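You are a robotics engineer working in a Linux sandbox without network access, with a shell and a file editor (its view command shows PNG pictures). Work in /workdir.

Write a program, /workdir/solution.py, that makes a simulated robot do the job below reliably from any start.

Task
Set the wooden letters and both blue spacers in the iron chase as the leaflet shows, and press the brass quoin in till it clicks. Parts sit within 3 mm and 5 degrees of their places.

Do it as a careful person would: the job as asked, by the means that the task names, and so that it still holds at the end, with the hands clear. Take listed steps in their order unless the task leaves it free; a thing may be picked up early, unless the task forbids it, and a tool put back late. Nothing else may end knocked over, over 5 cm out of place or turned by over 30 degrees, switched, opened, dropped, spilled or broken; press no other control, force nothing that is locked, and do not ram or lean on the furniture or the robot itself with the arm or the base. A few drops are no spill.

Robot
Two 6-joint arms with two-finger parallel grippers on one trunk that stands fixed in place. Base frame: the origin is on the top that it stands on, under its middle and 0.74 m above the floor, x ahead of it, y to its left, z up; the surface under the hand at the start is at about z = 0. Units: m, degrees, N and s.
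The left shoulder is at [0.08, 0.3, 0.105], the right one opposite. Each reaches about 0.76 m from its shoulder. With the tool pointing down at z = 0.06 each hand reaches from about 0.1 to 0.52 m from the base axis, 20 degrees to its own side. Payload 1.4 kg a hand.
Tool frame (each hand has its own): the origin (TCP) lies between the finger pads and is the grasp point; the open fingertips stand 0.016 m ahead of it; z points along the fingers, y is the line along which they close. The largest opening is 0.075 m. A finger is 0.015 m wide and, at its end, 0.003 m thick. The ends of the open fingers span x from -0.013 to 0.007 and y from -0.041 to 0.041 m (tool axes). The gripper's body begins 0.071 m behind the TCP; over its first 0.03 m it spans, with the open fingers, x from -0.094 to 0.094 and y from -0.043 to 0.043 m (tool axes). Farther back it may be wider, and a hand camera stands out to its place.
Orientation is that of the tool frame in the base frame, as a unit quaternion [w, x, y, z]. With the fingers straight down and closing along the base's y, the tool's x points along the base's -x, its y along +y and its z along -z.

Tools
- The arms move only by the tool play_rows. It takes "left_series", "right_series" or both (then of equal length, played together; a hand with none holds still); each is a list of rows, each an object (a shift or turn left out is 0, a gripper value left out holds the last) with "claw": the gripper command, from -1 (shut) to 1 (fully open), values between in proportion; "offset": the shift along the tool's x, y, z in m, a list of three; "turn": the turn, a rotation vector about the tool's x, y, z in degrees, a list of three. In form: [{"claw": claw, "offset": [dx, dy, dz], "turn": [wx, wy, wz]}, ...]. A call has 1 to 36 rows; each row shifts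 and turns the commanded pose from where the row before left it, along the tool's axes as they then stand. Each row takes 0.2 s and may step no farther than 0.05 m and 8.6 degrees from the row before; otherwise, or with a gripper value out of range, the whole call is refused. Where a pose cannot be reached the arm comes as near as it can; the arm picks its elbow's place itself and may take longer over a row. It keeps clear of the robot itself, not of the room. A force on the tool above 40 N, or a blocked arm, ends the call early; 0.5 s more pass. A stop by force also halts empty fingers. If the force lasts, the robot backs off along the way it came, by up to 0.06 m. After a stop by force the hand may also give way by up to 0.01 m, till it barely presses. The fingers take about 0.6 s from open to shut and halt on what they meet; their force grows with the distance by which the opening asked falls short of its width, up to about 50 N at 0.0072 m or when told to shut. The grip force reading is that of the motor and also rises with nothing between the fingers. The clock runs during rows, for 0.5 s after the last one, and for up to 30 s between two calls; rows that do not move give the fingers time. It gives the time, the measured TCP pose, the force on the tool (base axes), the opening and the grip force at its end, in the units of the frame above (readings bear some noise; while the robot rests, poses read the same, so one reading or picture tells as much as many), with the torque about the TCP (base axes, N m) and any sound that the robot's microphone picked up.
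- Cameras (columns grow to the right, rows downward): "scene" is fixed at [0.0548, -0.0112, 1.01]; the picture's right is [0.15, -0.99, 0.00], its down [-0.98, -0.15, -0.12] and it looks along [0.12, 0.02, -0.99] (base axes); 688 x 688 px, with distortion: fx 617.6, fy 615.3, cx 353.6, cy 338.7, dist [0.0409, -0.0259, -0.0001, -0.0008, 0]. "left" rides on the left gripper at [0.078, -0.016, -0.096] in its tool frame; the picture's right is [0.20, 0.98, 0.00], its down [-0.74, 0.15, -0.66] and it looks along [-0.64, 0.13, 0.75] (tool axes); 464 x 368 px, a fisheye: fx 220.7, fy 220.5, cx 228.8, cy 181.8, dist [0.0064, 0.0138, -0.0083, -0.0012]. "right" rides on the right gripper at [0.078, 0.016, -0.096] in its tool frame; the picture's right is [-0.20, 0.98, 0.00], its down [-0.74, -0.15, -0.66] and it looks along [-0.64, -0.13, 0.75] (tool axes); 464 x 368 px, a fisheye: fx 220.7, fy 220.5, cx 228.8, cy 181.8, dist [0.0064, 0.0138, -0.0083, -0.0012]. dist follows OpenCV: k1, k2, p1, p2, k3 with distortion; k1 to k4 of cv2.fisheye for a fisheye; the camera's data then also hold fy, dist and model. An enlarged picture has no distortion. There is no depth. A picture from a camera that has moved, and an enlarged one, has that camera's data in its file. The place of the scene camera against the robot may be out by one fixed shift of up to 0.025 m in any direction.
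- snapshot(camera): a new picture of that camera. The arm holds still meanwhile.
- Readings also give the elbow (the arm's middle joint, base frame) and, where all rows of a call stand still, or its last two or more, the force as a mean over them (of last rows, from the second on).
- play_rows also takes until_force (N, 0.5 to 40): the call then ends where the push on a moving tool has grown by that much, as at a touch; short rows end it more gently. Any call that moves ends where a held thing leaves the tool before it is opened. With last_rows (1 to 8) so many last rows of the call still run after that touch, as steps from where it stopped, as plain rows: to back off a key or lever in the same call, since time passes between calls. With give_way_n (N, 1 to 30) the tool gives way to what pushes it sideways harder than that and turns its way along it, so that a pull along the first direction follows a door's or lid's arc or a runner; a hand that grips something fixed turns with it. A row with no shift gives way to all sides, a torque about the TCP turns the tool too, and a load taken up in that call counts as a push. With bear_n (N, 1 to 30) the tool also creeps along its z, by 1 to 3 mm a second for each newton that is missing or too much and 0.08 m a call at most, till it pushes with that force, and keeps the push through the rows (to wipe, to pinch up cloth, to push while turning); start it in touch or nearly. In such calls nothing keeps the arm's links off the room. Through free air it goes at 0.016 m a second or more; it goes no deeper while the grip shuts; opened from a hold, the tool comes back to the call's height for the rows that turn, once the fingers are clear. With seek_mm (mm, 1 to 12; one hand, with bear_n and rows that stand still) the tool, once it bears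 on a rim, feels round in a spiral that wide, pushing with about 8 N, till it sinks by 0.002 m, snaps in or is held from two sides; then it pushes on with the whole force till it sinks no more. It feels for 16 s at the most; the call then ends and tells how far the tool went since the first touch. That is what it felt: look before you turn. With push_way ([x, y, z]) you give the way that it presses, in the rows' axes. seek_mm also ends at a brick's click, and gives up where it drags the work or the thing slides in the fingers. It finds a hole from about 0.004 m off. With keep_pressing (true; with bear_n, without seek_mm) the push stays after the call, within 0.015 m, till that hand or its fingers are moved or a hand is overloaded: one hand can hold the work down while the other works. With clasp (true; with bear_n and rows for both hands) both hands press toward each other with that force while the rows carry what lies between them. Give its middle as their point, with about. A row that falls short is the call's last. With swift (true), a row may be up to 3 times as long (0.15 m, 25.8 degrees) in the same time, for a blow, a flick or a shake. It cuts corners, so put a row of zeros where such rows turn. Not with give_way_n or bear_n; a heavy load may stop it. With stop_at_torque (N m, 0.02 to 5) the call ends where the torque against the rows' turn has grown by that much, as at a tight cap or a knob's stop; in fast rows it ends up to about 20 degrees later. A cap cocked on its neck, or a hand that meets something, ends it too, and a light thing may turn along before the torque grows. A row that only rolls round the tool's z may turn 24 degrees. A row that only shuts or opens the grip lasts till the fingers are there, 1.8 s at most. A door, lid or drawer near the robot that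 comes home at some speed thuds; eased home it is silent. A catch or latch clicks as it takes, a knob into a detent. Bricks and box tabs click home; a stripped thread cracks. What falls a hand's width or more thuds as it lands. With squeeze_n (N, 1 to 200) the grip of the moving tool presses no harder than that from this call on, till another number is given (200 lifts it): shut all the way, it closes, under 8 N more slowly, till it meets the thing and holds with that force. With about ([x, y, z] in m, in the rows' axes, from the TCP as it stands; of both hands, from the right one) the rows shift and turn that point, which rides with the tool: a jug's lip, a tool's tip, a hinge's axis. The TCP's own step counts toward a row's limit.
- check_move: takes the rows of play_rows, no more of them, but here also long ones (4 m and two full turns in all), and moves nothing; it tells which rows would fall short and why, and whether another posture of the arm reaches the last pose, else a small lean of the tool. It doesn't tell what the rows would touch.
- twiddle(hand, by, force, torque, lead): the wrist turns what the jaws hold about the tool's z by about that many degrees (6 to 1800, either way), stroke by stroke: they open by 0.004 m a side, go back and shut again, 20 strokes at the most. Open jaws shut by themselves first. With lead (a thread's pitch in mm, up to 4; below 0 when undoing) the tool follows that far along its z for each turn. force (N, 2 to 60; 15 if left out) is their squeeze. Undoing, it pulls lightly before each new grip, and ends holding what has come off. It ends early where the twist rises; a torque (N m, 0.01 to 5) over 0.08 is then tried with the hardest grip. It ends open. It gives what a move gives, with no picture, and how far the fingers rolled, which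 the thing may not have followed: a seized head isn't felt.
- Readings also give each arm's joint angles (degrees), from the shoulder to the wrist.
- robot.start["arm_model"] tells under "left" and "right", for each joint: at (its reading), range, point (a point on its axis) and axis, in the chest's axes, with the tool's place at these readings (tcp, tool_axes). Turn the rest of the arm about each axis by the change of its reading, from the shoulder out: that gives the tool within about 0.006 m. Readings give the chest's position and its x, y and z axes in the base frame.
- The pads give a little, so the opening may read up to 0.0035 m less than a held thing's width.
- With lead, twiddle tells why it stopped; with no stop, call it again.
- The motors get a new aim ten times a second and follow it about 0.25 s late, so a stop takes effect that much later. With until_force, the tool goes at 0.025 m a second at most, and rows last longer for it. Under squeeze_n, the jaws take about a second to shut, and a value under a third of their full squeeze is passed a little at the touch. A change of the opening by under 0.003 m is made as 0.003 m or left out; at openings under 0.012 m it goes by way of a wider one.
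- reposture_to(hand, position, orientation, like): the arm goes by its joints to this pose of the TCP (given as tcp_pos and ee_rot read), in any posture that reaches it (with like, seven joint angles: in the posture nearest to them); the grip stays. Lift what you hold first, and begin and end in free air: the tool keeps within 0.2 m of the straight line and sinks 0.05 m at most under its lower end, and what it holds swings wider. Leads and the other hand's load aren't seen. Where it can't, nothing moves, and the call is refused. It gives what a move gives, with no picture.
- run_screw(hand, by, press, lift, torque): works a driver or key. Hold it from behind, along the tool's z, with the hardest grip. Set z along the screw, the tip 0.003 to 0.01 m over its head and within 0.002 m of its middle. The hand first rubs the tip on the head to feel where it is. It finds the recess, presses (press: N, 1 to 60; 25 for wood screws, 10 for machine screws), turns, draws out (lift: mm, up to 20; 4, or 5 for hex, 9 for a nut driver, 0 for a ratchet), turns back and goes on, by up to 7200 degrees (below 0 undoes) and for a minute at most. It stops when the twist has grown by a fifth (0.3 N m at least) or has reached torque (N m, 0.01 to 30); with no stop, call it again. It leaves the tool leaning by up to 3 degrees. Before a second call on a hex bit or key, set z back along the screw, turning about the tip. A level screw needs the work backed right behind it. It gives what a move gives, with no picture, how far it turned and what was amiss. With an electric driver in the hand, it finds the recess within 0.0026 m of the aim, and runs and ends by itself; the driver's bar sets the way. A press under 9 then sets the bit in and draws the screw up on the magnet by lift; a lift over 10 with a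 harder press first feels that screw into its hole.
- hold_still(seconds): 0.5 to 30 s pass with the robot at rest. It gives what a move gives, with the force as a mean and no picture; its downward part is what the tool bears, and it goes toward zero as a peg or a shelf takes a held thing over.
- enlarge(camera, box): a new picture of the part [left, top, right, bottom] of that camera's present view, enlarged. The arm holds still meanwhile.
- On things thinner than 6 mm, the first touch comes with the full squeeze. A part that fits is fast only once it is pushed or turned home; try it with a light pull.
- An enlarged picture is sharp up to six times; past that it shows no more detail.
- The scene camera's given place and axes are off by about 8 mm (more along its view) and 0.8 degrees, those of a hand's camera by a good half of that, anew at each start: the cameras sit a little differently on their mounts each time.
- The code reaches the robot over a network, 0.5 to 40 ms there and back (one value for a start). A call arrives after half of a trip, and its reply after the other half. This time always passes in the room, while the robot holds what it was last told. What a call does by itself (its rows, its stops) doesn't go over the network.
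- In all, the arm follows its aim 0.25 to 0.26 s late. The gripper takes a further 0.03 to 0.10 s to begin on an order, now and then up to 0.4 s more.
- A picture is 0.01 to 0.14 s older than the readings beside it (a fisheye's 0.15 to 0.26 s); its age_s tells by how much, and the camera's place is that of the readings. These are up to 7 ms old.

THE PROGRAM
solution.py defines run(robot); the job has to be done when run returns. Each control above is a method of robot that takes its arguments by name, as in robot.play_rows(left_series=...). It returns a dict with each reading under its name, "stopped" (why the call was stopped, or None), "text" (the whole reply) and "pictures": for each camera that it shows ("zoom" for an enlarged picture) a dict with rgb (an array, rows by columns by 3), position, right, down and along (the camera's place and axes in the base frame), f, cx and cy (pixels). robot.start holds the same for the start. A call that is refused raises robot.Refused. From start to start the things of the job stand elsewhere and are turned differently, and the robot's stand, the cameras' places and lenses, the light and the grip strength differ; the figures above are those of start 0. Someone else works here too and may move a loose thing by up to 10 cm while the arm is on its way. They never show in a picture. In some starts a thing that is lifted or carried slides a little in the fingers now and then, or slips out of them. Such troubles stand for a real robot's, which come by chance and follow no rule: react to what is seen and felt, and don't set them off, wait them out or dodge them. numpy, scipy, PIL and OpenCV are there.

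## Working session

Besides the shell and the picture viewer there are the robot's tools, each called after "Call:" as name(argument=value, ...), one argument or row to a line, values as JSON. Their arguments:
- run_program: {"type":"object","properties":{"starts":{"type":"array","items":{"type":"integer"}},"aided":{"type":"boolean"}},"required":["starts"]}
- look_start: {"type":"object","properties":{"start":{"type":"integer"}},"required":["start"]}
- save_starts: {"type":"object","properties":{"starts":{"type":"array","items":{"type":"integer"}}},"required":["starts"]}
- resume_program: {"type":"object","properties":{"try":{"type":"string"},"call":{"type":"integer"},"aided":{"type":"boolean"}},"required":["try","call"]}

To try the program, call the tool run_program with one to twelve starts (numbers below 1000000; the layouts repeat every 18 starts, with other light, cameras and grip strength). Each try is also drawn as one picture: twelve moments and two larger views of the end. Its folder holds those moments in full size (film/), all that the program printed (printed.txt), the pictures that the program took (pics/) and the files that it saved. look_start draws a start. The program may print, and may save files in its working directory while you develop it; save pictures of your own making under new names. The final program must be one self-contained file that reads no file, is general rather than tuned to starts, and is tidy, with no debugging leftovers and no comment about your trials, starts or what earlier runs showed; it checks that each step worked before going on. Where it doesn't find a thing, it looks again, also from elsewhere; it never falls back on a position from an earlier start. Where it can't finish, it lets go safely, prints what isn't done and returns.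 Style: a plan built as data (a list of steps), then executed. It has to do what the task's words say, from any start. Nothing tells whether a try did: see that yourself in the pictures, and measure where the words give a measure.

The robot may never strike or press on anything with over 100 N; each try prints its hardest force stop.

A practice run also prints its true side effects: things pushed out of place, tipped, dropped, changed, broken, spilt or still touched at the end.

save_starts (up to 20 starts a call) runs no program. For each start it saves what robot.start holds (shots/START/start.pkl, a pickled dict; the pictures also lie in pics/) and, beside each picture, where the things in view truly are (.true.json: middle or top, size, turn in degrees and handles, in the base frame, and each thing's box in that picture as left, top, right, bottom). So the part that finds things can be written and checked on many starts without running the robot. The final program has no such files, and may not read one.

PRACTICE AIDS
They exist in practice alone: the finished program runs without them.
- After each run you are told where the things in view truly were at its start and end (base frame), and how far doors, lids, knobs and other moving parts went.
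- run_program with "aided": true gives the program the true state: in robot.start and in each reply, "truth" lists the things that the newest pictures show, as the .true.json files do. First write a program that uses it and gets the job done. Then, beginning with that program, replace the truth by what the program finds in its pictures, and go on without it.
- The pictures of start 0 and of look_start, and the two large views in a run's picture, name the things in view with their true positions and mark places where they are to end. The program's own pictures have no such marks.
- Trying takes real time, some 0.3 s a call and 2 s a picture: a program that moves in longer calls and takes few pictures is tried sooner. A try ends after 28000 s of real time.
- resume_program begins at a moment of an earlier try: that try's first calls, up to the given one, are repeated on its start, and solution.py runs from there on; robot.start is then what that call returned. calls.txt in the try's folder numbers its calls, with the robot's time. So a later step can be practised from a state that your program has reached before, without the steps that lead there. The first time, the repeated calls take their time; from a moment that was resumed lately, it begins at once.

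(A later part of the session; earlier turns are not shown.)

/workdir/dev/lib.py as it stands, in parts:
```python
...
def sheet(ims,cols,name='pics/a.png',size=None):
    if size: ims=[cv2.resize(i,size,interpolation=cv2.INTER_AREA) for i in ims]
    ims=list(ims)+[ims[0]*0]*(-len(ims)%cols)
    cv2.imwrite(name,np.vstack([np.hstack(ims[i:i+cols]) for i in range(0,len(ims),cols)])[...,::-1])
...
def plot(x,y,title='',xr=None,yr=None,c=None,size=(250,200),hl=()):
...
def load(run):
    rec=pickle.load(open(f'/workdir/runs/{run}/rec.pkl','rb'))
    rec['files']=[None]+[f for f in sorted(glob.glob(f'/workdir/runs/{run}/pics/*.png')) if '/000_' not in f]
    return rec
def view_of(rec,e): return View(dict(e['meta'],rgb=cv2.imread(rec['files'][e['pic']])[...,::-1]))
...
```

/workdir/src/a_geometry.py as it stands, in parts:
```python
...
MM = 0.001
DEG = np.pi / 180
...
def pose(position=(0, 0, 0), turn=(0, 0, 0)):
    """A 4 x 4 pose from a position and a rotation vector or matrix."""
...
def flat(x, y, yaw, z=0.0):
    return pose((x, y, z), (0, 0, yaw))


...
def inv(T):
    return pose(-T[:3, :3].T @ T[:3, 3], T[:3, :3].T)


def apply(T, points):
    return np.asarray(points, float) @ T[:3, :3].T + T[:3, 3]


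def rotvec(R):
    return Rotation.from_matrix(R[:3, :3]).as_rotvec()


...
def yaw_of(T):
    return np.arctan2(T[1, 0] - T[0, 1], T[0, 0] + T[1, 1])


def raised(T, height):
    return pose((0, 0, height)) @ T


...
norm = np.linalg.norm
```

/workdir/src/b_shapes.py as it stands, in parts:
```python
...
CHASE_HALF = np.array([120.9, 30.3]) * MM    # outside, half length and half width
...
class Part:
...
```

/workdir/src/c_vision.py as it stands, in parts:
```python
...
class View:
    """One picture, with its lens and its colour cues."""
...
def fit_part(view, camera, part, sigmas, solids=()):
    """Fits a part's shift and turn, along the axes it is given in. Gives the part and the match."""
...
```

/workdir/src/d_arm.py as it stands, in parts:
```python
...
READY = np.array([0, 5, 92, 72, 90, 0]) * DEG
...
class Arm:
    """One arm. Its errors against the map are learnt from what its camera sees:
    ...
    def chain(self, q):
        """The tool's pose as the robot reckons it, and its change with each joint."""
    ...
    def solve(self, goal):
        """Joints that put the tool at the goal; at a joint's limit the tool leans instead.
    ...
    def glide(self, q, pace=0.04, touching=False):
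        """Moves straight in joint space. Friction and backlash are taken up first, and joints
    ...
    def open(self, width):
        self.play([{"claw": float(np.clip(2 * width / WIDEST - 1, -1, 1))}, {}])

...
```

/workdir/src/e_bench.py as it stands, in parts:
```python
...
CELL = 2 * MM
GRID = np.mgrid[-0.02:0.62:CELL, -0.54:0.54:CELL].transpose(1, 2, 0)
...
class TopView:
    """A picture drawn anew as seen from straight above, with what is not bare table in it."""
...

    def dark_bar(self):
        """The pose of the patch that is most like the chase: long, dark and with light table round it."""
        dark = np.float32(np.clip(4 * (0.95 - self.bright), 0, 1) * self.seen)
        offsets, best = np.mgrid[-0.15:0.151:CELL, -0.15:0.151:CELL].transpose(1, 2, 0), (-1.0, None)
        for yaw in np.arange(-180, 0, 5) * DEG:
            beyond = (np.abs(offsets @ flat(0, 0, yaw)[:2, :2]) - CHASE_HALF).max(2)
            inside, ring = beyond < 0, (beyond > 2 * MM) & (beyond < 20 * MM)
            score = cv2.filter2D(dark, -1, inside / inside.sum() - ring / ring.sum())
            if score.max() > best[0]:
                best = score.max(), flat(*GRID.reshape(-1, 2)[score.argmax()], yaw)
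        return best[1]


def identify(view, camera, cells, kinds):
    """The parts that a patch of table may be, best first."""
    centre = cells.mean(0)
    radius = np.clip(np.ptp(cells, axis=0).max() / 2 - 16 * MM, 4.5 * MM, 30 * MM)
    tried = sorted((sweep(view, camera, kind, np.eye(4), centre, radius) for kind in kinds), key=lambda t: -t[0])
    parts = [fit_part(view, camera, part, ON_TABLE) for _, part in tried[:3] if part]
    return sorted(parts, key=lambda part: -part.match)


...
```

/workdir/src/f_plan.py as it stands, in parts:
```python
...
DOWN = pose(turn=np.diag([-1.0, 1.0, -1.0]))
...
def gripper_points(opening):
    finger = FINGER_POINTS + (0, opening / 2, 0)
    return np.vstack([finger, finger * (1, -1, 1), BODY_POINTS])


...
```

View /workdir/pics/a.png

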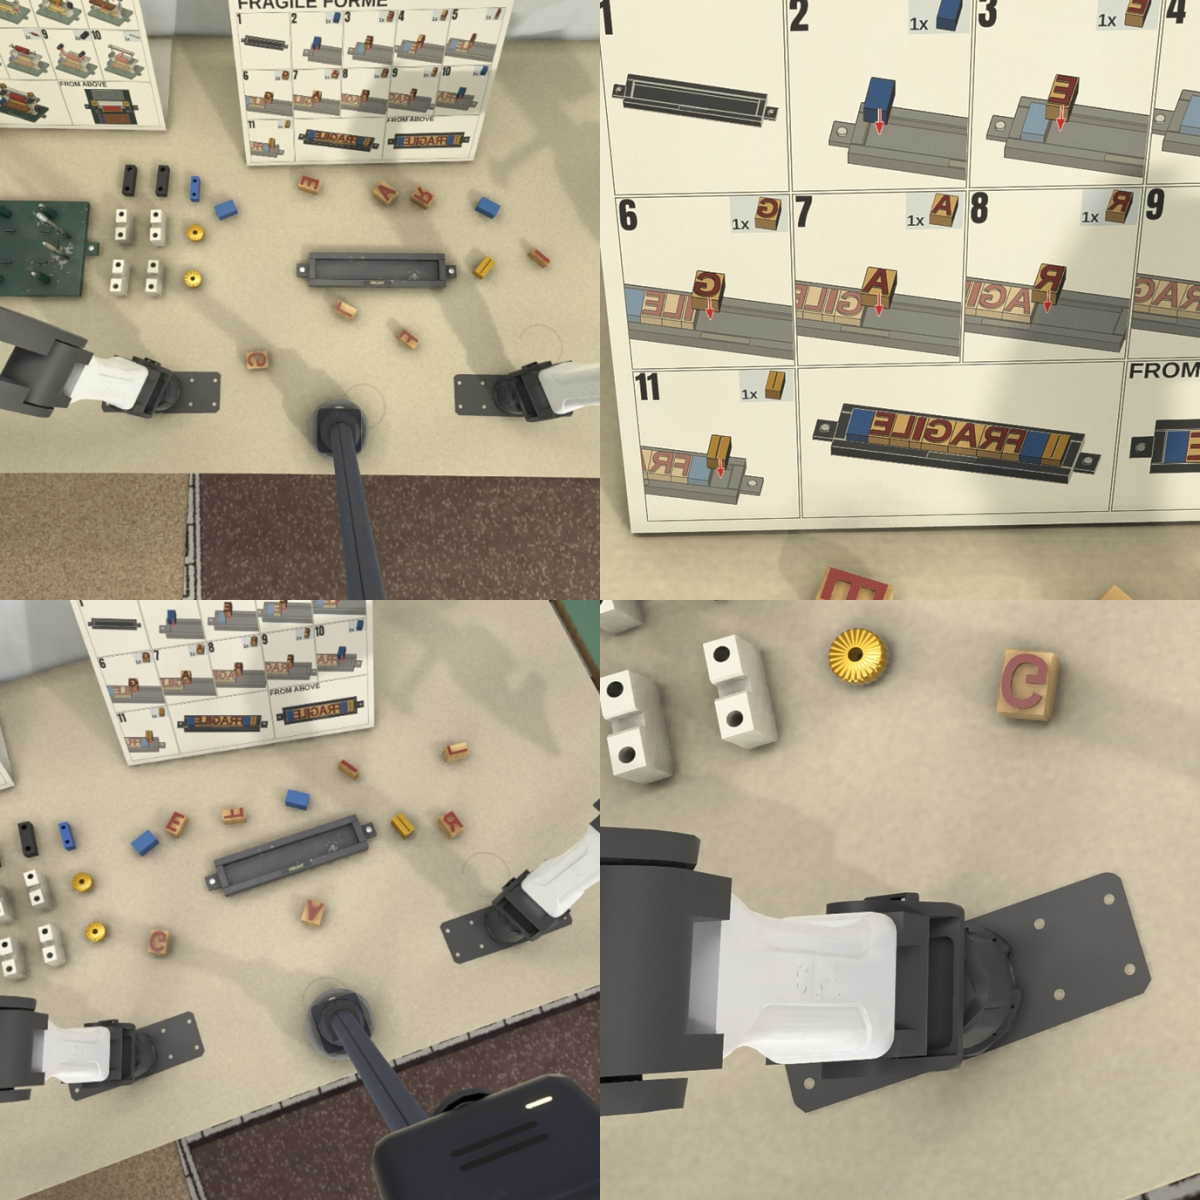

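```bash
cd /workdir && tail -45 runs/012_start3/dbg.txt; tail -30 runs/012_start3/calls.txt; cat dev/z_exp.py
```

```text
[442 583.1 p191]   go r [283.97 -70.14  73.  ] miss [ 0.37 -1.28 -2.19 -0.04  0.13 -0.33] F [-1.9, -2.5, -2.7]
[443 583.1 p192]   locate r 0.71 [ 1.    0.27 -0.06  0.22 -0.1  -0.49]
[443 583.1 p192]   held quoin 0.91 slid [ 0.98  0.29 -0.07 -0.38  1.98 -0.02] in chase [104.75   1.1   42.39] [-0.41 -1.8  -0.8 ] TRUE err [ 0.25  0.66 -0.61] yaw 0.2 tilt 1
[444 585.0 p192]   go r [284.07 -70.13  60.68] miss [-1.47 -1.25 -2.96 -0.45  0.5   0.49] F [1.6, 2.8, -0.8]
[445 585.0 p193]   locate r 0.68 [-1.22 -1.39 -0.38 -0.38  0.24  0.05]
[445 585.0 p193]   held quoin 0.92 slid [ 1.01 -0.09 -0.32 -0.03  2.16 -0.03] in chase [106.9   -2.98  29.33] [-0.76 -2.99  0.58] TRUE err [-0.77 -1.28 -0.68] yaw -0.4 tilt 0
[446 586.8 p193]   go r [283.97 -70.18  46.29] miss [-0.85 -2.95 -2.09 -0.53  0.55  0.3 ] F [1.5, 2.7, -0.6]
[447 586.8 p194]   locate r 0.73 [ 0.27  0.32  0.06  0.02 -0.11  0.06]
[447 586.8 p194]   held quoin 0.76 slid [-0.13  0.01 -0.06  0.02  0.07 -0.02] in chase [105.6   -0.82  16.4 ] [-0.41 -0.58  0.37] TRUE err [ 0.34 -0.4  -0.6 ] yaw 0.4 tilt 3
[448 588.6 p194]   go r [283.99 -66.33  46.23] miss [-0.92 -0.82 -2.94 -0.49  0.38  0.37] F [-1.7, -2.8, -1.6]
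[449 588.6 p195]   locate r 0.72 [-0.16 -0.01 -0.01 -0.02 -0.    0.05]
[449 588.6 p195]   held quoin 0.94 slid [-0.13 -0.02  0.22 -0.    0.15 -0.12] in chase [99.79 -1.27 15.22] [-0.37 -0.66  0.54] TRUE err [-0.13 -0.57 -0.78] yaw 0.5 tilt 3
[450 590.4 p195]   go r [283.96 -66.54  46.43] miss [ 0.46 -0.08 -2.09 -0.17  0.13  0.12] F [0.8, 0.6, -1.5]
[451 590.4 p196]   locate r 0.71 [ 0.2   0.06  0.11  0.05 -0.05  0.02]
[451 590.4 p196]   held quoin 0.93 slid [-0.31  0.07  0.36 -0.2  -0.16 -0.21] in chase [98.59  0.54 16.07] [-0.26  0.05  0.37] TRUE err [-0.33 -0.5  -0.93] yaw 0.4 tilt 3
[452 592.2 p196]   go r [283.93 -66.79  46.77] miss [ 0.42  0.57 -1.41  0.12  0.19 -0.09] F [-0.3, 0.0, -1.5]
[453 592.2 p197]   locate r 0.7 [-0.29 -0.15 -0.25 -0.02  0.06  0.06]
[453 592.2 p197]   held quoin 0.95 slid [-0.37  0.01  0.28 -0.05 -0.43 -0.11] in chase [97.99 -0.   16.49] [-0.29  0.53  0.1 ] TRUE err [ 0.13  0.02 -1.52] yaw 0.1 tilt 3
[454 594.0 p197]   go r [283.91 -66.97  47.06] miss [-0.81  0.64 -1.63 -0.04 -0.23 -0.14] F [0.6, 0.9, -2.0]
[455 594.0 p198]   locate r 0.69 [-0.1   0.32  0.15  0.09 -0.01  0.05]
[455 594.0 p198]   held quoin 0.96 slid [-0.16 -0.01  0.2  -0.01 -0.08 -0.18] in chase [97.69 -0.78 16.74] [0.24 0.13 0.09] TRUE err [ 0.27  0.38 -1.26] yaw 1.1 tilt 3
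[456 595.8 p198]   go r [283.88 -67.09  47.26] miss [-0.19 -1.55 -3.28 -0.29  0.25  0.01] F [-1.5, -1.5, -2.0]
[457 595.8 p199]   locate r 0.73 [ 0.37 -0.09 -0.07  0.02 -0.06 -0.02]
[457 595.8 p199]   held quoin 0.86 slid [-0.   -0.17 -0.02  0.    0.01  0.29] in chase [100.62   0.26  15.05] [-0.2  -0.28 -0.3 ] TRUE err [ 0.38  0.53 -1.95] yaw 0.7 tilt 3
[458 597.6 p199]   go r [283.72 -67.1   35.34] miss [-0.37  0.09 -0.76  0.16  0.09  0.25] F [0.2, -0.4, 3.5]
[459 597.6 p200]   locate r 0.72 [ 0.02  0.02  0.01 -0.   -0.04  0.06]
[459 597.6 p200]   held quoin 0.95 slid [-0.23  0.1  -0.24 -0.27 -0.61  0.35] in chase [98.44 -0.49  6.01] [-0.34  0.78 -0.02] TRUE err [-0.35  0.52 -1.99] yaw -0.0 tilt 3
[460 599.4 p200]   go r [283.7  -67.01  30.62] miss [-0.44 -0.29  3.29  0.3  -0.08 -0.01] F [0.6, -0.6, 4.8]
[461 599.4 p201]   locate r 0.71 [ 0.01  0.57  0.4   0.14 -0.06  0.08]
[461 599.4 p201]   held quoin 0.95 slid [-0.13  0.07 -0.19 -0.11 -0.76  0.13] in chase [98.23 -0.44  5.91] [ 0.02  1.19 -0.05] TRUE err [-0.36  0.66 -1.09] yaw -0.0 tilt 3
[462 601.2 p201]   go r [283.72 -66.75  26.48] miss [-0.7   0.04  7.57  0.67 -0.48  0.11] F [-0.5, -0.2, 8.4]
[463 601.2 p202]   locate r 0.73 [ 0.16  0.14  0.15  0.05 -0.05  0.01]
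[463 601.2 p202]   held quoin 0.95 slid [-0.05 -0.02 -0.17 -0.02 -0.61  0.1 ] in chase [98.26 -0.26  5.95] [0.51 1.34 0.03] TRUE err [-0.27  0.61 -1.05] yaw 0.0 tilt 3
[464 603.4 p202]   go r [283.7  -66.5   22.34] miss [-0.82  0.47 11.53  0.96 -0.96  0.09] F [-0.8, -0.7, 12.0]
[465 603.4 p203]   locate r 0.74 [ 0.29 -0.31  0.05 -0.03 -0.05 -0.06]
[465 603.4 p203]   held quoin 0.94 slid [-0.08 -0.   -0.06  0.07 -0.48 -0.02] in chase [98.16 -0.04  5.72] [1.07 1.41 0.07] TRUE err [-0.14  0.7  -1.29] yaw 0.1 tilt 3
[466 605.6 p203]   go r [283.73 -66.34  18.3 ] miss [ 0.13 -0.51 14.95  1.1  -1.21  0.05] F [-2.8, -1.4, 14.2]
[467 605.6 p204]   locate r 0.74 [-0.58  0.66  0.4   0.12  0.04  0.08]
[467 605.6 p204]   held quoin 0.95 slid [-0.11  0.05 -0.03 -0.07 -0.41  0.06] in chase [97.98  0.06  5.47] [1.09 1.64 0.09] TRUE err [-0.04  0.83 -1.53] yaw 0.1 tilt 3
[468 607.4 p204]   go r [283.74 -66.24  34.29] miss [-0.18  0.27  0.81  0.3  -0.33  0.15] F [-1.7, -2.6, 1.0]
[469 608.5 p204]   open 48.0 48.300000000000004 0.0
[470 610.2 p204]   go r [283.63 -65.95  73.  ] miss [-0.42  0.03 -1.64  0.06 -0.06 -0.22] F [-1.6, -0.4, -2.1]
[474 617.1 p206] SURVEY loose []
[474 617.1 p206]   row [('spacer', 1.0, -0.0, 0.1), ('E', 0.95, 0.0, -0.3), ('L', 0.7, 0.0, -0.5), ('I', 0.72, -0.1, 0.1), ('G', 0.8, -0.1, 0.0), ('A', 0.78, -0.5, -0.1), ('R', 0.77, -0.4, 0.1), ('F', 1.0, -0.8, -0.5), ('spacer', 0.85, -0.4, -0.2), ('quoin', 0.77, 0.5, 0.6)]
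[474 617.1 p206] END 338 27
445 585.0 s snapshot
446 586.8 s play_rows
447 586.8 s snapshot
448 588.6 s play_rows
449 588.6 s snapshot
450 590.4 s play_rows
451 590.4 s snapshot
452 592.2 s play_rows
453 592.2 s snapshot
454 594.0 s play_rows
455 594.0 s snapshot
456 595.8 s play_rows
457 595.8 s snapshot
458 597.6 s play_rows
459 597.6 s snapshot
460 599.4 s play_rows
461 599.4 s snapshot
462 601.2 s play_rows
463 601.2 s snapshot
464 603.4 s play_rows
465 603.4 s snapshot
466 605.6 s play_rows
467 605.6 s snapshot
468 607.4 s play_rows
469 608.5 s play_rows
470 610.2 s play_rows
471 613.4 s play_rows
472 617.1 s play_rows
473 617.1 s snapshot
474 617.2 s enlarge

import pickle
np.set_printoptions(precision=1,suppress=True,linewidth=200)
U6=np.r_[[1000]*3,[1/DEG]*3]
def run(robot):
    rng=np.random.default_rng(1);out=[]
    for side,s in ('right',-1),('left',1):
        arm=Arm(robot,side)
        for k in range(14):
            r=rng.uniform(0.22,0.47);a=-s*rng.uniform(20,60)*DEG
            T=flat(0.08+r*np.cos(a),s*0.3+r*np.sin(a),rng.choice([-90,0,90])*DEG+a*0.5,0.075)@DOWN
            if not arm.solve(raised(T,0.045))[1]:continue
            arm.go(raised(T,0.045));ms=[]
            for h in 16,0,0,0,0,0:
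                G=raised(T,h*MM);arm.go(G,SLOW);ms.append(gap(G,arm.tool)*U6)
            out.append((side,r,ms,arm.trail/DEG))
        arm.glide(READY);arm.glide(PARKED)
    pickle.dump(out,open('o.pkl','wb'))
```

```bash
cd /workdir && cat > solution.py <<'E'
def run(robot):
    def show(tag,r):
        odd=[l for l in r['text'].split('\n') if not l.startswith(('time_s','left_','right_','chest'))]
        print(tag,r['right_tcp_pos'],r['right_contact_force'],r['stopped'],odd,[k for k in r if not k.startswith(('left_','right_'))])
    print(list(robot.start))
    show('shut',robot.play_rows(right_series=[{'claw':-1}]))
    show('down',robot.play_rows(right_series=[{'offset':[-0.004,0,0.01]},{'offset':[0,0,0.01]},{},{}]))
    def look():
        r=robot.snapshot(camera='right')
        print([ (t['centre'],t['tilt']) for t in (r['truth']['things'] if isinstance(r['truth'],dict) else r['truth']) if 'quoin' in t['name']])
    look()
    for k in range(10):
        show(f'step{k}',robot.play_rows(right_series=[{'offset':[0,0,0.004]},{},{},{}]))
        look()
    show('up',robot.play_rows(right_series=[{'offset':[0,0,-0.015]}]*5))
    look()
E
```

```text
(no output)
```

Call:
resume_program(
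  try="012_start3",
  call=470,
  aided=true,
)

```text
start 3: the program ran to its end; ended at 628 s after 25 calls; force stops 0; side effects: none; picture: runs/016_start3/film.png
truly, at the start (base frame, m): blue spacer middle [0.374, -0.016, 0.01], turned -39.0 degrees; letter e block middle [0.335, -0.129, 0.012], turned 128.0 degrees; letter l block middle [0.189, 0.058, 0.012], turned -175.0 degrees; letter i block middle [0.295, -0.221, 0.012], turned 140.0 degrees; letter g block middle [0.423, 0.251, 0.012], turned 158.0 degrees; letter a block middle [0.391, 0.113, 0.012], turned 110.0 degrees; letter r block middle [0.202, -0.234, 0.012], turned 135.0 degrees; letter f block middle [0.332, 0.175, 0.012], turned -27.0 degrees; blue spacer middle [0.332, -0.295, 0.01], turned 170.0 degrees; spring quoin middle [0.206, -0.104, 0.01], turned 74.0 degrees; paper fence middle [0.427, 0.36, 0.008], turned -90.0 degrees; thumb nut middle [0.342, 0.355, 0.008], turned -90.0 degrees; bearing block middle [0.348, 0.42, 0.018], turned -88.0 degrees; bearing cap middle [0.442, 0.42, 0.008], turned -93.0 degrees; thumb nut middle [0.257, 0.355, 0.008], turned -90.0 degrees; bearing block middle [0.256, 0.42, 0.018], turned -92.0 degrees
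truly, at the end (base frame, m): blue spacer middle [0.277, 0.128, 0.016], turned -90.0 degrees; letter e block middle [0.277, 0.106, 0.018], turned -90.0 degrees; letter l block middle [0.277, 0.086, 0.018], turned -90.0 degrees; letter i block middle [0.277, 0.07, 0.018], turned -90.0 degrees; letter g block middle [0.277, 0.05, 0.018], turned -90.0 degrees; letter a block middle [0.277, 0.022, 0.018], turned -90.0 degrees; letter r block middle [0.277, -0.005, 0.018], turned -90.0 degrees; letter f block middle [0.277, -0.026, 0.018], turned -90.0 degrees; blue spacer middle [0.277, -0.046, 0.016], turned -91.0 degrees; spring quoin middle [0.277, -0.069, 0.017], turned 90.0 degrees; bearing block middle [0.256, 0.48, 0.018], turned -92.0 degrees; bearing block middle [0.256, 0.42, 0.018], turned -92.0 degrees; bearing block middle [0.348, 0.48, 0.018], turned -88.0 degrees; thumb nut middle [0.257, 0.355, 0.008], turned -90.0 degrees; bearing block middle [0.348, 0.42, 0.018], turned -88.0 degrees; leaflet middle [0.572, 0.028, 0.133], turned -87.0 degrees
llow a turn about the tool's z of: [160.0, -80.0]"] ['stopped', 'text', 'time_s', "right joints allow a turn about the tool's z of", 'chest position', 'chest axes', 'truth', 'pictures']
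[([0.277, -0.069, 0.017], 0)]
step3 [0.2759, -0.0568, 0.0542] [0.7, 0.2, 1.7] None ["right joints allow a turn about the tool's z of: [160.0, -80.0]"] ['stopped', 'text', 'time_s', "right joints allow a turn about the tool's z of", 'chest position', 'chest axes', 'truth', 'pictures']
[([0.277, -0.069, 0.017], 0)]
step4 [0.2762, -0.0561, 0.0497] [0.7, -0.2, 0.9] None ["right joints allow a turn about the tool's z of: [160.0, -80.0]"] ['stopped', 'text', 'time_s', "right joints allow a turn about the tool's z of", 'chest position', 'chest axes', 'truth', 'pictures']
[([0.277, -0.069, 0.017], 0)]
step5 [0.2761, -0.0559, 0.0456] [0.5, -0.4, 1.3] None ["right joints allow a turn about the tool's z of: [160.0, -80.0]"] ['stopped', 'text', 'time_s', "right joints allow a turn about the tool's z of", 'chest position', 'chest axes', 'truth', 'pictures']
[([0.277, -0.069, 0.017], 0)]
step6 [0.276, -0.0562, 0.0441] [-1.1, -0.4, 2.4] None ["right joints allow a turn about the tool's z of: [160.0, -80.0]"] ['stopped', 'text', 'time_s', "right joints allow a turn about the tool's z of", 'chest position', 'chest axes', 'truth', 'pictures']
[([0.277, -0.069, 0.017], 1)]
step7 [0.276, -0.0562, 0.0437] [-0.6, 0.9, 5.9] None ["right joints allow a turn about the tool's z of: [160.0, -80.0]"] ['stopped', 'text', 'time_s', "right joints allow a turn about the tool's z of", 'chest position', 'chest axes', 'truth', 'pictures']
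[([0.277, -0.069, 0.017], 1)]
step8 [0.2763, -0.0561, 0.0432] [0.3, 1.1, 8.1] None ["right joints allow a turn about the tool's z of: [160.0, -80.0]"] ['stopped', 'text', 'time_s', "right joints allow a turn about the tool's z of", 'chest position', 'chest axes', 'truth', 'pictures']
[([0.277, -0.069, 0.017], 2)]
step9 [0.2767, -0.0561, 0.0427] [-0.4, 1.3, 11.8] None ["right joints allow a turn about the tool's z of: [160.0, -80.0]"] ['stopped', 'text', 'time_s', "right joints allow a turn about the tool's z of", 'chest position', 'chest axes', 'truth', 'pictures']
[([0.278, -0.069, 0.017], 4)]
up [0.2747, -0.0602, 0.0882] [-0.3, 0.0, -1.0] None ["right joints allow a turn about the tool's z of: [160.0, -80.0]"] ['stopped', 'text', 'time_s', "right joints allow a turn about the tool's z of", 'chest position', 'chest axes', 'truth', 'pictures']
[([0.277, -0.069, 0.017], 0)]
```

```bash
cd /workdir && cat > solution.py <<'E'
def run(robot):
    def show(tag,r):
        odd=[l for l in r['text'].split('\n') if not l.startswith(('time_s','left_','right_','chest','right joints'))]
        print(tag,r['right_tcp_pos'],r['right_contact_force'],r['stopped'],odd,[k for k in r if not k.startswith(('left_','right_','chest','time','stopped','text','truth','pictures','right j'))])
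    robot.play_rows(right_series=[{'claw':-1}])
    robot.play_rows(right_series=[{'offset':[-0.004,0,0.015]},{'offset':[0,0,0.015]},{},{}])
    def look():
        r=robot.snapshot(camera='right')
        print([ (t['centre'],t['tilt']) for t in (r['truth']['things'] if isinstance(r['truth'],dict) else r['truth']) if 'quoin' in t['name']])
    for k in range(4):
        robot.play_rows(right_series=[{'offset':[0,0,0.004]},{},{},{}])
    look()
    for k in range(8):
        r=robot.play_rows(right_series=[{'offset':[0,0,0.004]},{},{},{}])
        show(f'step{k}',r)
        look()
        if r['stopped']:break
    show('up',robot.play_rows(right_series=[{'offset':[0,0,-0.015]}]*6))
    look()
E
```

```text
(no output)
```

Call:
resume_program(
  try="012_start3",
  call=470,
  aided=true,
)

```text
start 3: the program ran to its end; ended at 630 s after 25 calls; force stops 0; side effects: none; picture: runs/017_start3/film.png
truly, at the start (base frame, m): blue spacer middle [0.374, -0.016, 0.01], turned -39.0 degrees; letter e block middle [0.335, -0.129, 0.012], turned 128.0 degrees; letter l block middle [0.189, 0.058, 0.012], turned -175.0 degrees; letter i block middle [0.295, -0.221, 0.012], turned 140.0 degrees; letter g block middle [0.423, 0.251, 0.012], turned 158.0 degrees; letter a block middle [0.391, 0.113, 0.012], turned 110.0 degrees; letter r block middle [0.202, -0.234, 0.012], turned 135.0 degrees; letter f block middle [0.332, 0.175, 0.012], turned -27.0 degrees; blue spacer middle [0.332, -0.295, 0.01], turned 170.0 degrees; spring quoin middle [0.206, -0.104, 0.01], turned 74.0 degrees; paper fence middle [0.427, 0.36, 0.008], turned -90.0 degrees; thumb nut middle [0.342, 0.355, 0.008], turned -90.0 degrees; bearing block middle [0.348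, 0.42, 0.018], turned -88.0 degrees; bearing cap middle [0.442, 0.42, 0.008], turned -93.0 degrees; thumb nut middle [0.257, 0.355, 0.008], turned -90.0 degrees; bearing block middle [0.256, 0.42, 0.018], turned -92.0 degrees
truly, at the end (base frame, m): blue spacer middle [0.277, 0.128, 0.016], turned -90.0 degrees; letter e block middle [0.277, 0.106, 0.018], turned -90.0 degrees; letter l block middle [0.277, 0.086, 0.018], turned -90.0 degrees; letter i block middle [0.277, 0.07, 0.018], turned -90.0 degrees; letter g block middle [0.277, 0.05, 0.018], turned -90.0 degrees; letter a block middle [0.277, 0.022, 0.018], turned -90.0 degrees; letter r block middle [0.277, -0.005, 0.018], turned -90.0 degrees; letter f block middle [0.277, -0.026, 0.018], turned -90.0 degrees; blue spacer middle [0.277, -0.046, 0.016], turned -91.0 degrees; spring quoin middle [0.277, -0.069, 0.016], turned 90.0 degrees; bearing block middle [0.256, 0.48, 0.018], turned -92.0 degrees; bearing block middle [0.256, 0.42, 0.018], turned -92.0 degrees; bearing block middle [0.348, 0.48, 0.018], turned -88.0 degrees; thumb nut middle [0.257, 0.355, 0.008], turned -90.0 degrees; bearing block middle [0.348, 0.42, 0.018], turned -88.0 degrees; leaflet middle [0.572, 0.028, 0.133], turned -87.0 degrees
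[([0.277, -0.069, 0.017], 0)]
step0 [0.2767, -0.0556, 0.0439] [0.3, 1.4, 4.1] None [] []
[([0.277, -0.069, 0.017], 1)]
step1 [0.2772, -0.0555, 0.0434] [0.0, 2.6, 9.6] None [] []
[([0.277, -0.069, 0.017], 3)]
step2 [0.2773, -0.0554, 0.043] [-0.5, 0.9, 11.2] None [] []
[([0.278, -0.069, 0.017], 4)]
step3 [0.2776, -0.0559, 0.0426] [0.0, 0.8, 13.3] None [] []
[([0.278, -0.069, 0.017], 4)]
step4 [0.2777, -0.0561, 0.0425] [-0.3, 0.6, 14.8] None [] []
[([0.278, -0.069, 0.017], 4)]
step5 [0.2776, -0.0561, 0.0421] [-0.9, 1.8, 18.4] None [] []
[([0.278, -0.069, 0.017], 3)]
step6 [0.2775, -0.056, 0.0416] [-1.7, 1.7, 19.6] None [] []
[([0.277, -0.069, 0.017], 3)]
step7 [0.2766, -0.056, 0.0412] [-2.0, 1.0, 21.6] None ['heard: snap'] ['heard']
[([0.277, -0.069, 0.016], 0)]
up [0.2711, -0.0617, 0.085] [0.0, -0.4, -0.5] None [] []
[([0.277, -0.069, 0.016], 0)]
```

```bash
cd /workdir && python3 - <<'E'
import re
p='src/e_bench.py';s=open(p).read()
a=s.index('    def dark_bar(self):');b=s.index('def identify(')
s=s[:a]+'''    def chases(self):
        """Patches that are long and dark with light table round them, fitted as the chase, best first."""
        dark = np.float32(np.clip(2.5 * (0.95 - self.bright), 0, 1) * self.seen)
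        offsets = np.mgrid[-0.15:0.151:CELL, -0.15:0.151:CELL].transpose(1, 2, 0)
        yaws, scores, found = np.arange(-180, 0, 5) * DEG, [], []
        for yaw in yaws:
            beyond = (np.abs(offsets @ flat(0, 0, yaw)[:2, :2]) - CHASE_HALF).max(2)
            inside, ring = beyond < 0, (beyond > 2 * MM) & (beyond < 20 * MM)
            scores.append(cv2.filter2D(dark, -1, inside / inside.sum() - ring / ring.sum()).ravel())
        score, yaw, cells = np.max(scores, 0), yaws[np.argmax(scores, 0)], GRID.reshape(-1, 2)
        for _ in range(8):
            best = score.argmax()
            guess = Part("chase", flat(*cells[best], yaw[best]))
            found.append(fit_part(self.view, self.camera, guess, [6 * MM, 6 * MM, 0, 0, 0, 3 * DEG]))
            score[norm(cells - cells[best], axis=1) < 0.08] = -1
        return sorted(found, key=lambda chase: -chase.match)


'''+s[b:]
open(p,'w').write(s)
E
cat > dev/t20.py <<'E'
exec(open('dev/lib.py').read())
def show(tag,view):
    t=time.time();c=TopView(view,view.given).chases()
    print(tag,[(round(p.match,2),*(p.pose[:2,3]*1000).round().tolist(),round(yaw_of(p.pose)/DEG)) for p in c[:3]],round(time.time()-t,1))
for s in (1,2):
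    rec=load(f'012_start{s}');e=[z for z in rec['zooms'] if z.get('overview')][0];show(s,view_of(rec,e))
for s in range(18):
    st=pickle.load(open(f'shots/{s}/start.pkl','rb'));show(s,View(st['pictures']['scene']))
E
python3 dev/t20.py; grep -h "out of reach" runs/012_start0/dbg.txt | head -2 | cut -c1-900
```

```text
1 [(np.float64(0.71), 277.0, -67.0, -90), (np.float64(0.51), 277.0, -123.0, -90), (np.float64(0.16), 599.0, 32.0, -88)] 0.6
2 [(np.float64(0.75), 291.0, -15.0, -89), (np.float64(0.44), 292.0, -81.0, -89), (np.float64(0.36), 290.0, 62.0, -89)] 0.6
0 [(np.float64(0.67), 286.0, 52.0, -89), (np.float64(0.35), 287.0, -32.0, -90), (np.float64(0.23), 67.0, -295.0, -89)] 0.6
1 [(np.float64(0.73), 277.0, -70.0, -90), (np.float64(0.46), 277.0, -135.0, -90), (np.float64(0.21), 50.0, 313.0, -90)] 0.6
2 [(np.float64(0.72), 291.0, -15.0, -89), (np.float64(0.43), 292.0, -82.0, -89), (np.float64(0.35), 290.0, 62.0, -89)] 0.6
3 [(np.float64(0.66), 288.0, 38.0, -90), (np.float64(0.39), 288.0, 113.0, -90), (np.float64(0.35), 287.0, -44.0, -90)] 0.6
4 [(np.float64(0.76), 230.0, -60.0, -90), (np.float64(0.43), 230.0, -138.0, -90), (np.float64(0.41), 229.0, 20.0, -90)] 0.6
5 [(np.float64(0.73), 295.0, 131.0, -90), (np.float64(0.39), 295.0, 61.0, -90), (np.float64(0.18), -20.0, 5.0, -180)] 0.5
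6 [(np.float64(0.55), 271.0, 46.0, -90), (np.float64(0.31), 271.0, 120.0, -90), (np.float64(0.3), 43.0, 297.0, -90)] 0.6
7 [(np.float64(0.61), 229.0, 71.0, -90), (np.float64(0.21), 576.0, -415.0, -175), (np.float64(0.18), 64.0, 223.0, -91)] 0.6
8 [(np.float64(0.48), 277.0, 34.0, -90), (np.float64(0.21), 477.0, 358.0, -6), (np.float64(0.18), 56.0, -323.0, -93)] 0.5
9 [(np.float64(0.65), 287.0, 26.0, -90), (np.float64(0.35), 287.0, -53.0, -90), (np.float64(0.28), 74.0, -328.0, -88)] 0.6
10 [(np.float64(0.55), 232.0, -26.0, -90), (np.float64(0.22), 57.0, -331.0, -90), (np.float64(0.18), 58.0, 246.0, -90)] 0.6
11 [(np.float64(0.69), 282.0, -12.0, -90), (np.float64(0.38), 283.0, -97.0, -90), (np.float64(0.35), 282.0, 66.0, -89)] 0.5
12 [(np.float64(0.55), 239.0, 94.0, -90), (np.float64(0.22), 71.0, 300.0, -89), (np.float64(0.2), 605.0, -105.0, 178)] 0.6
13 [(np.float64(0.47), 278.0, 148.0, -90), (np.float64(0.35), 56.0, -298.0, -89), (np.float64(0.32), 50.0, 294.0, -90)] 0.6
14 [(np.float64(0.66), 281.0, 82.0, -90), (np.float64(0.4), 281.0, 155.0, -90), (np.float64(0.34), 282.0, 3.0, -90)] 0.5
15 [(np.float64(0.76), 266.0, 21.0, -90), (np.float64(0.35), 265.0, 99.0, -89), (np.float64(0.15), 499.0, 349.0, -5)] 0.5
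16 [(np.float64(0.61), 274.0, 32.0, -90), (np.float64(0.37), 274.0, -34.0, -90), (np.float64(0.31), 44.0, -329.0, -90)] 0.6
17 [(np.float64(0.79), 268.0, 32.0, -90), (np.float64(0.25), 48.0, -318.0, -90), (np.float64(0.24), 46.0, 277.0, -90)] 0.6
[481 594.0 p208] NOTE play_rows None ["left hand out of reach, approached as far as the arm can: row 1 (row 1: the arm would meet the robot's body; short by 0.018 m and 2.0 degrees)"] {'left hand out of reach, approached as far as the arm can': "row 1 (row 1: the arm would meet the robot's body; short by 0.018 m and 2.0 degrees)", "left joints allow a turn about the tool's z of": [0.0, 0.0]}
```

```bash
cd /workdir && cat > dev/z_exp.py <<'E'

import pickle
def run(robot):
    arm=Arm(robot,'left');out=[];rng=np.random.default_rng(0)
    arm.glide(READY)
    here=arm.chain(arm.aim)[0]
    n=0
    while n<500:
        x,y=rng.uniform(0.02,0.2),rng.uniform(-0.2,0.25)
        T=flat(x,y,rng.uniform(-np.pi,np.pi),0.028)@DOWN@pose(turn=(0,rng.choice([0,0,20,-20])*DEG,0))
        q,ok=arm.solve(T)
        if not ok:continue
        n+=1
        A=inv(here)@raised(T,0.045);B=inv(raised(T,0.045))@T
        r=robot.check_move(left_series=[{'offset':M[:3,3].tolist(),'turn':np.degrees(rotvec(M)).tolist()} for M in (A,B)])
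        if n<6:print(T[:3,3],r['text'],list(r))
        out.append((T,q,r['text']))
    pickle.dump(out,open('o.pkl','wb'))
E
cat src/[a-y]_*.py dev/z_exp.py > solution.py
```

```text
(no output)
```

Call:
run_program(
  starts=[0],
  aided=true,
)

```text
start 0: the program ran to its end; ended at 6 s after 502 calls; force stops 0; side effects: none; picture: runs/018_start0/film.png
truly, at the start (base frame, m): blue spacer middle [0.284, 0.251, 0.01], turned 19.0 degrees; letter e block middle [0.191, 0.077, 0.012], turned 171.0 degrees; letter l block middle [0.418, -0.203, 0.012], turned -24.0 degrees; letter i block middle [0.352, 0.095, 0.012], turned 142.0 degrees; letter g block middle [0.395, 0.251, 0.012], turned -27.0 degrees; letter a block middle [0.395, -0.008, 0.012], turned 11.0 degrees; letter r block middle [0.081, -0.152, 0.012], turned 77.0 degrees; letter f block middle [0.137, 0.092, 0.012], turned -81.0 degrees; blue spacer middle [0.39, -0.265, 0.01], turned 73.0 degrees; spring quoin middle [0.379, -0.104, 0.01], turned -112.0 degrees; paper fence middle [0.427, 0.36, 0.008], turned -90.0 degrees; thumb nut middle [0.342, 0.355, 0.008], turned -90.0 degrees; bearing block middle [0.348, 0.42, 0.018], turned -88.0 degrees; bearing cap middle [0.442, 0.42, 0.008], turned -93.0 degrees; thumb nut middle [0.257, 0.355, 0.008], turned -90.0 degrees; bearing block middle [0.256, 0.42, 0.018], turned -92.0 degrees
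truly, at the end (base frame, m): blue spacer middle [0.284, 0.251, 0.01], turned 19.0 degrees; letter e block middle [0.191, 0.077, 0.012], turned 171.0 degrees; letter l block middle [0.418, -0.203, 0.012], turned -24.0 degrees; letter i block middle [0.352, 0.095, 0.012], turned 142.0 degrees; letter g block middle [0.395, 0.251, 0.012], turned -27.0 degrees; letter a block middle [0.395, -0.008, 0.012], turned 11.0 degrees; letter r block middle [0.081, -0.152, 0.012], turned 77.0 degrees; letter f block middle [0.137, 0.092, 0.012], turned -81.0 degrees; blue spacer middle [0.39, -0.265, 0.01], turned 73.0 degrees; spring quoin middle [0.379, -0.104, 0.01], turned -112.0 degrees; thumb nut middle [0.342, 0.355, 0.008], turned -90.0 degrees; paper fence middle [0.427, 0.36, 0.008], turned -90.0 degrees; bearing block middle [0.348, 0.42, 0.018], turned -88.0 degrees; thumb nut middle [0.257, 0.355, 0.008], turned -90.0 degrees; bearing block middle [0.256, 0.42, 0.018], turned -92.0 degrees; bearing cap middle [0.442, 0.42, 0.008], turned -93.0 degrees
[ 0.1346531  -0.07859598  0.028     ] every row is in reach ['stopped', 'text', 'every row is in reach', 'truth', 'pictures']
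[0.16638864 0.21074001 0.028     ] every row is in reach ['stopped', 'text', 'every row is in reach', 'truth', 'pictures']
[0.02049293 0.18583192 0.028     ] left hand would fall short: row 1, 2 (row 1: the arm would meet the robot's body; short by 0.139 m and 64.0 degrees; no clear posture reaches the last pose from here) ['stopped', 'text', 'left hand would fall short', 'truth', 'pictures']
[ 0.07394814 -0.00979075  0.028     ] left hand would fall short: row 1, 2 (row 1: the arm would meet the robot's body; short by 0.077 m and 31.0 degrees; no clear posture reaches the last pose from here) ['stopped', 'text', 'left hand would fall short', 'truth', 'pictures']
[0.08906196 0.24874447 0.028     ] left hand would fall short: row 1, 2 (row 1: the arm would meet the robot's body; short by 0.116 m and 71.0 degrees; no clear posture reaches the last pose from here) ['stopped', 'text', 'left hand would fall short', 'truth', 'pictures']
```

```bash
cd /workdir && cat > dev/t21.py <<'E'
exec(open('dev/lib.py').read())
out=pickle.load(open('runs/018_start0/o.pkl','rb'))
class R: start=pickle.load(open('shots/0/start.pkl','rb'))
arm=Arm(R,'left');print(arm.points,np.degrees(arm.low),np.degrees(arm.high))
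def seg(a,b):
    t=np.clip(-a@(b-a)/((b-a)@(b-a)),0,1);return norm(a+t*(b-a))
rows=[]
for T,q,t in out:
    bad='short' in t
    pts=apply(T,gripper_points(0.048))
    d_tool=norm(pts[:,:2],axis=1).min()
    wrist=apply(T,[0,0,-0.2])
    d_arm=seg(arm.points[0,:2],wrist[:2])
    r=norm(T[:2,3]-arm.points[0,:2])
    rows.append((bad,d_tool,d_arm,r,*T[:2,3],'body' in t,norm(apply(T,[0,0,-0.12])[:2]-arm.points[0,:2])))
rows=np.array(rows,float)
print(rows[:,0].mean(),rows[rows[:,0]>0,6].mean())
far=rows[:,3]>0.2;clear=(rows[:,2]>0.12)&(rows[:,1]>0.08)
ims=[plot(-rows[:,5],rows[:,4],'xy',c=rows[:,0],size=(600,400)),plot(rows[far,1],rows[far,2],'d_tool vs d_arm 0..0.15',(0,0.15),(0,0.15),c=rows[far,0],size=(600,400),hl=(0.05,0.1)),
plot(rows[clear,3],rows[clear,7],'r 0..0.3',(0,0.3),(0,0.3),c=rows[clear,0],size=(600,400),hl=(0.1,0.2))]
sheet(ims,2)
E
python3 dev/t21.py
```

```text
[[0.06 0.3  0.06]
 [0.08 0.3  0.1 ]
 [0.19 0.3  0.34]
 [0.44 0.3  0.36]
 [0.48 0.3  0.28]
 [0.44 0.3  0.25]] [-146.98  -86.28    3.52  -86.85    3.2  -116.78] [171.98 116.28 173.48  86.85 176.8  116.78]
0.514 0.7392996108949417
```

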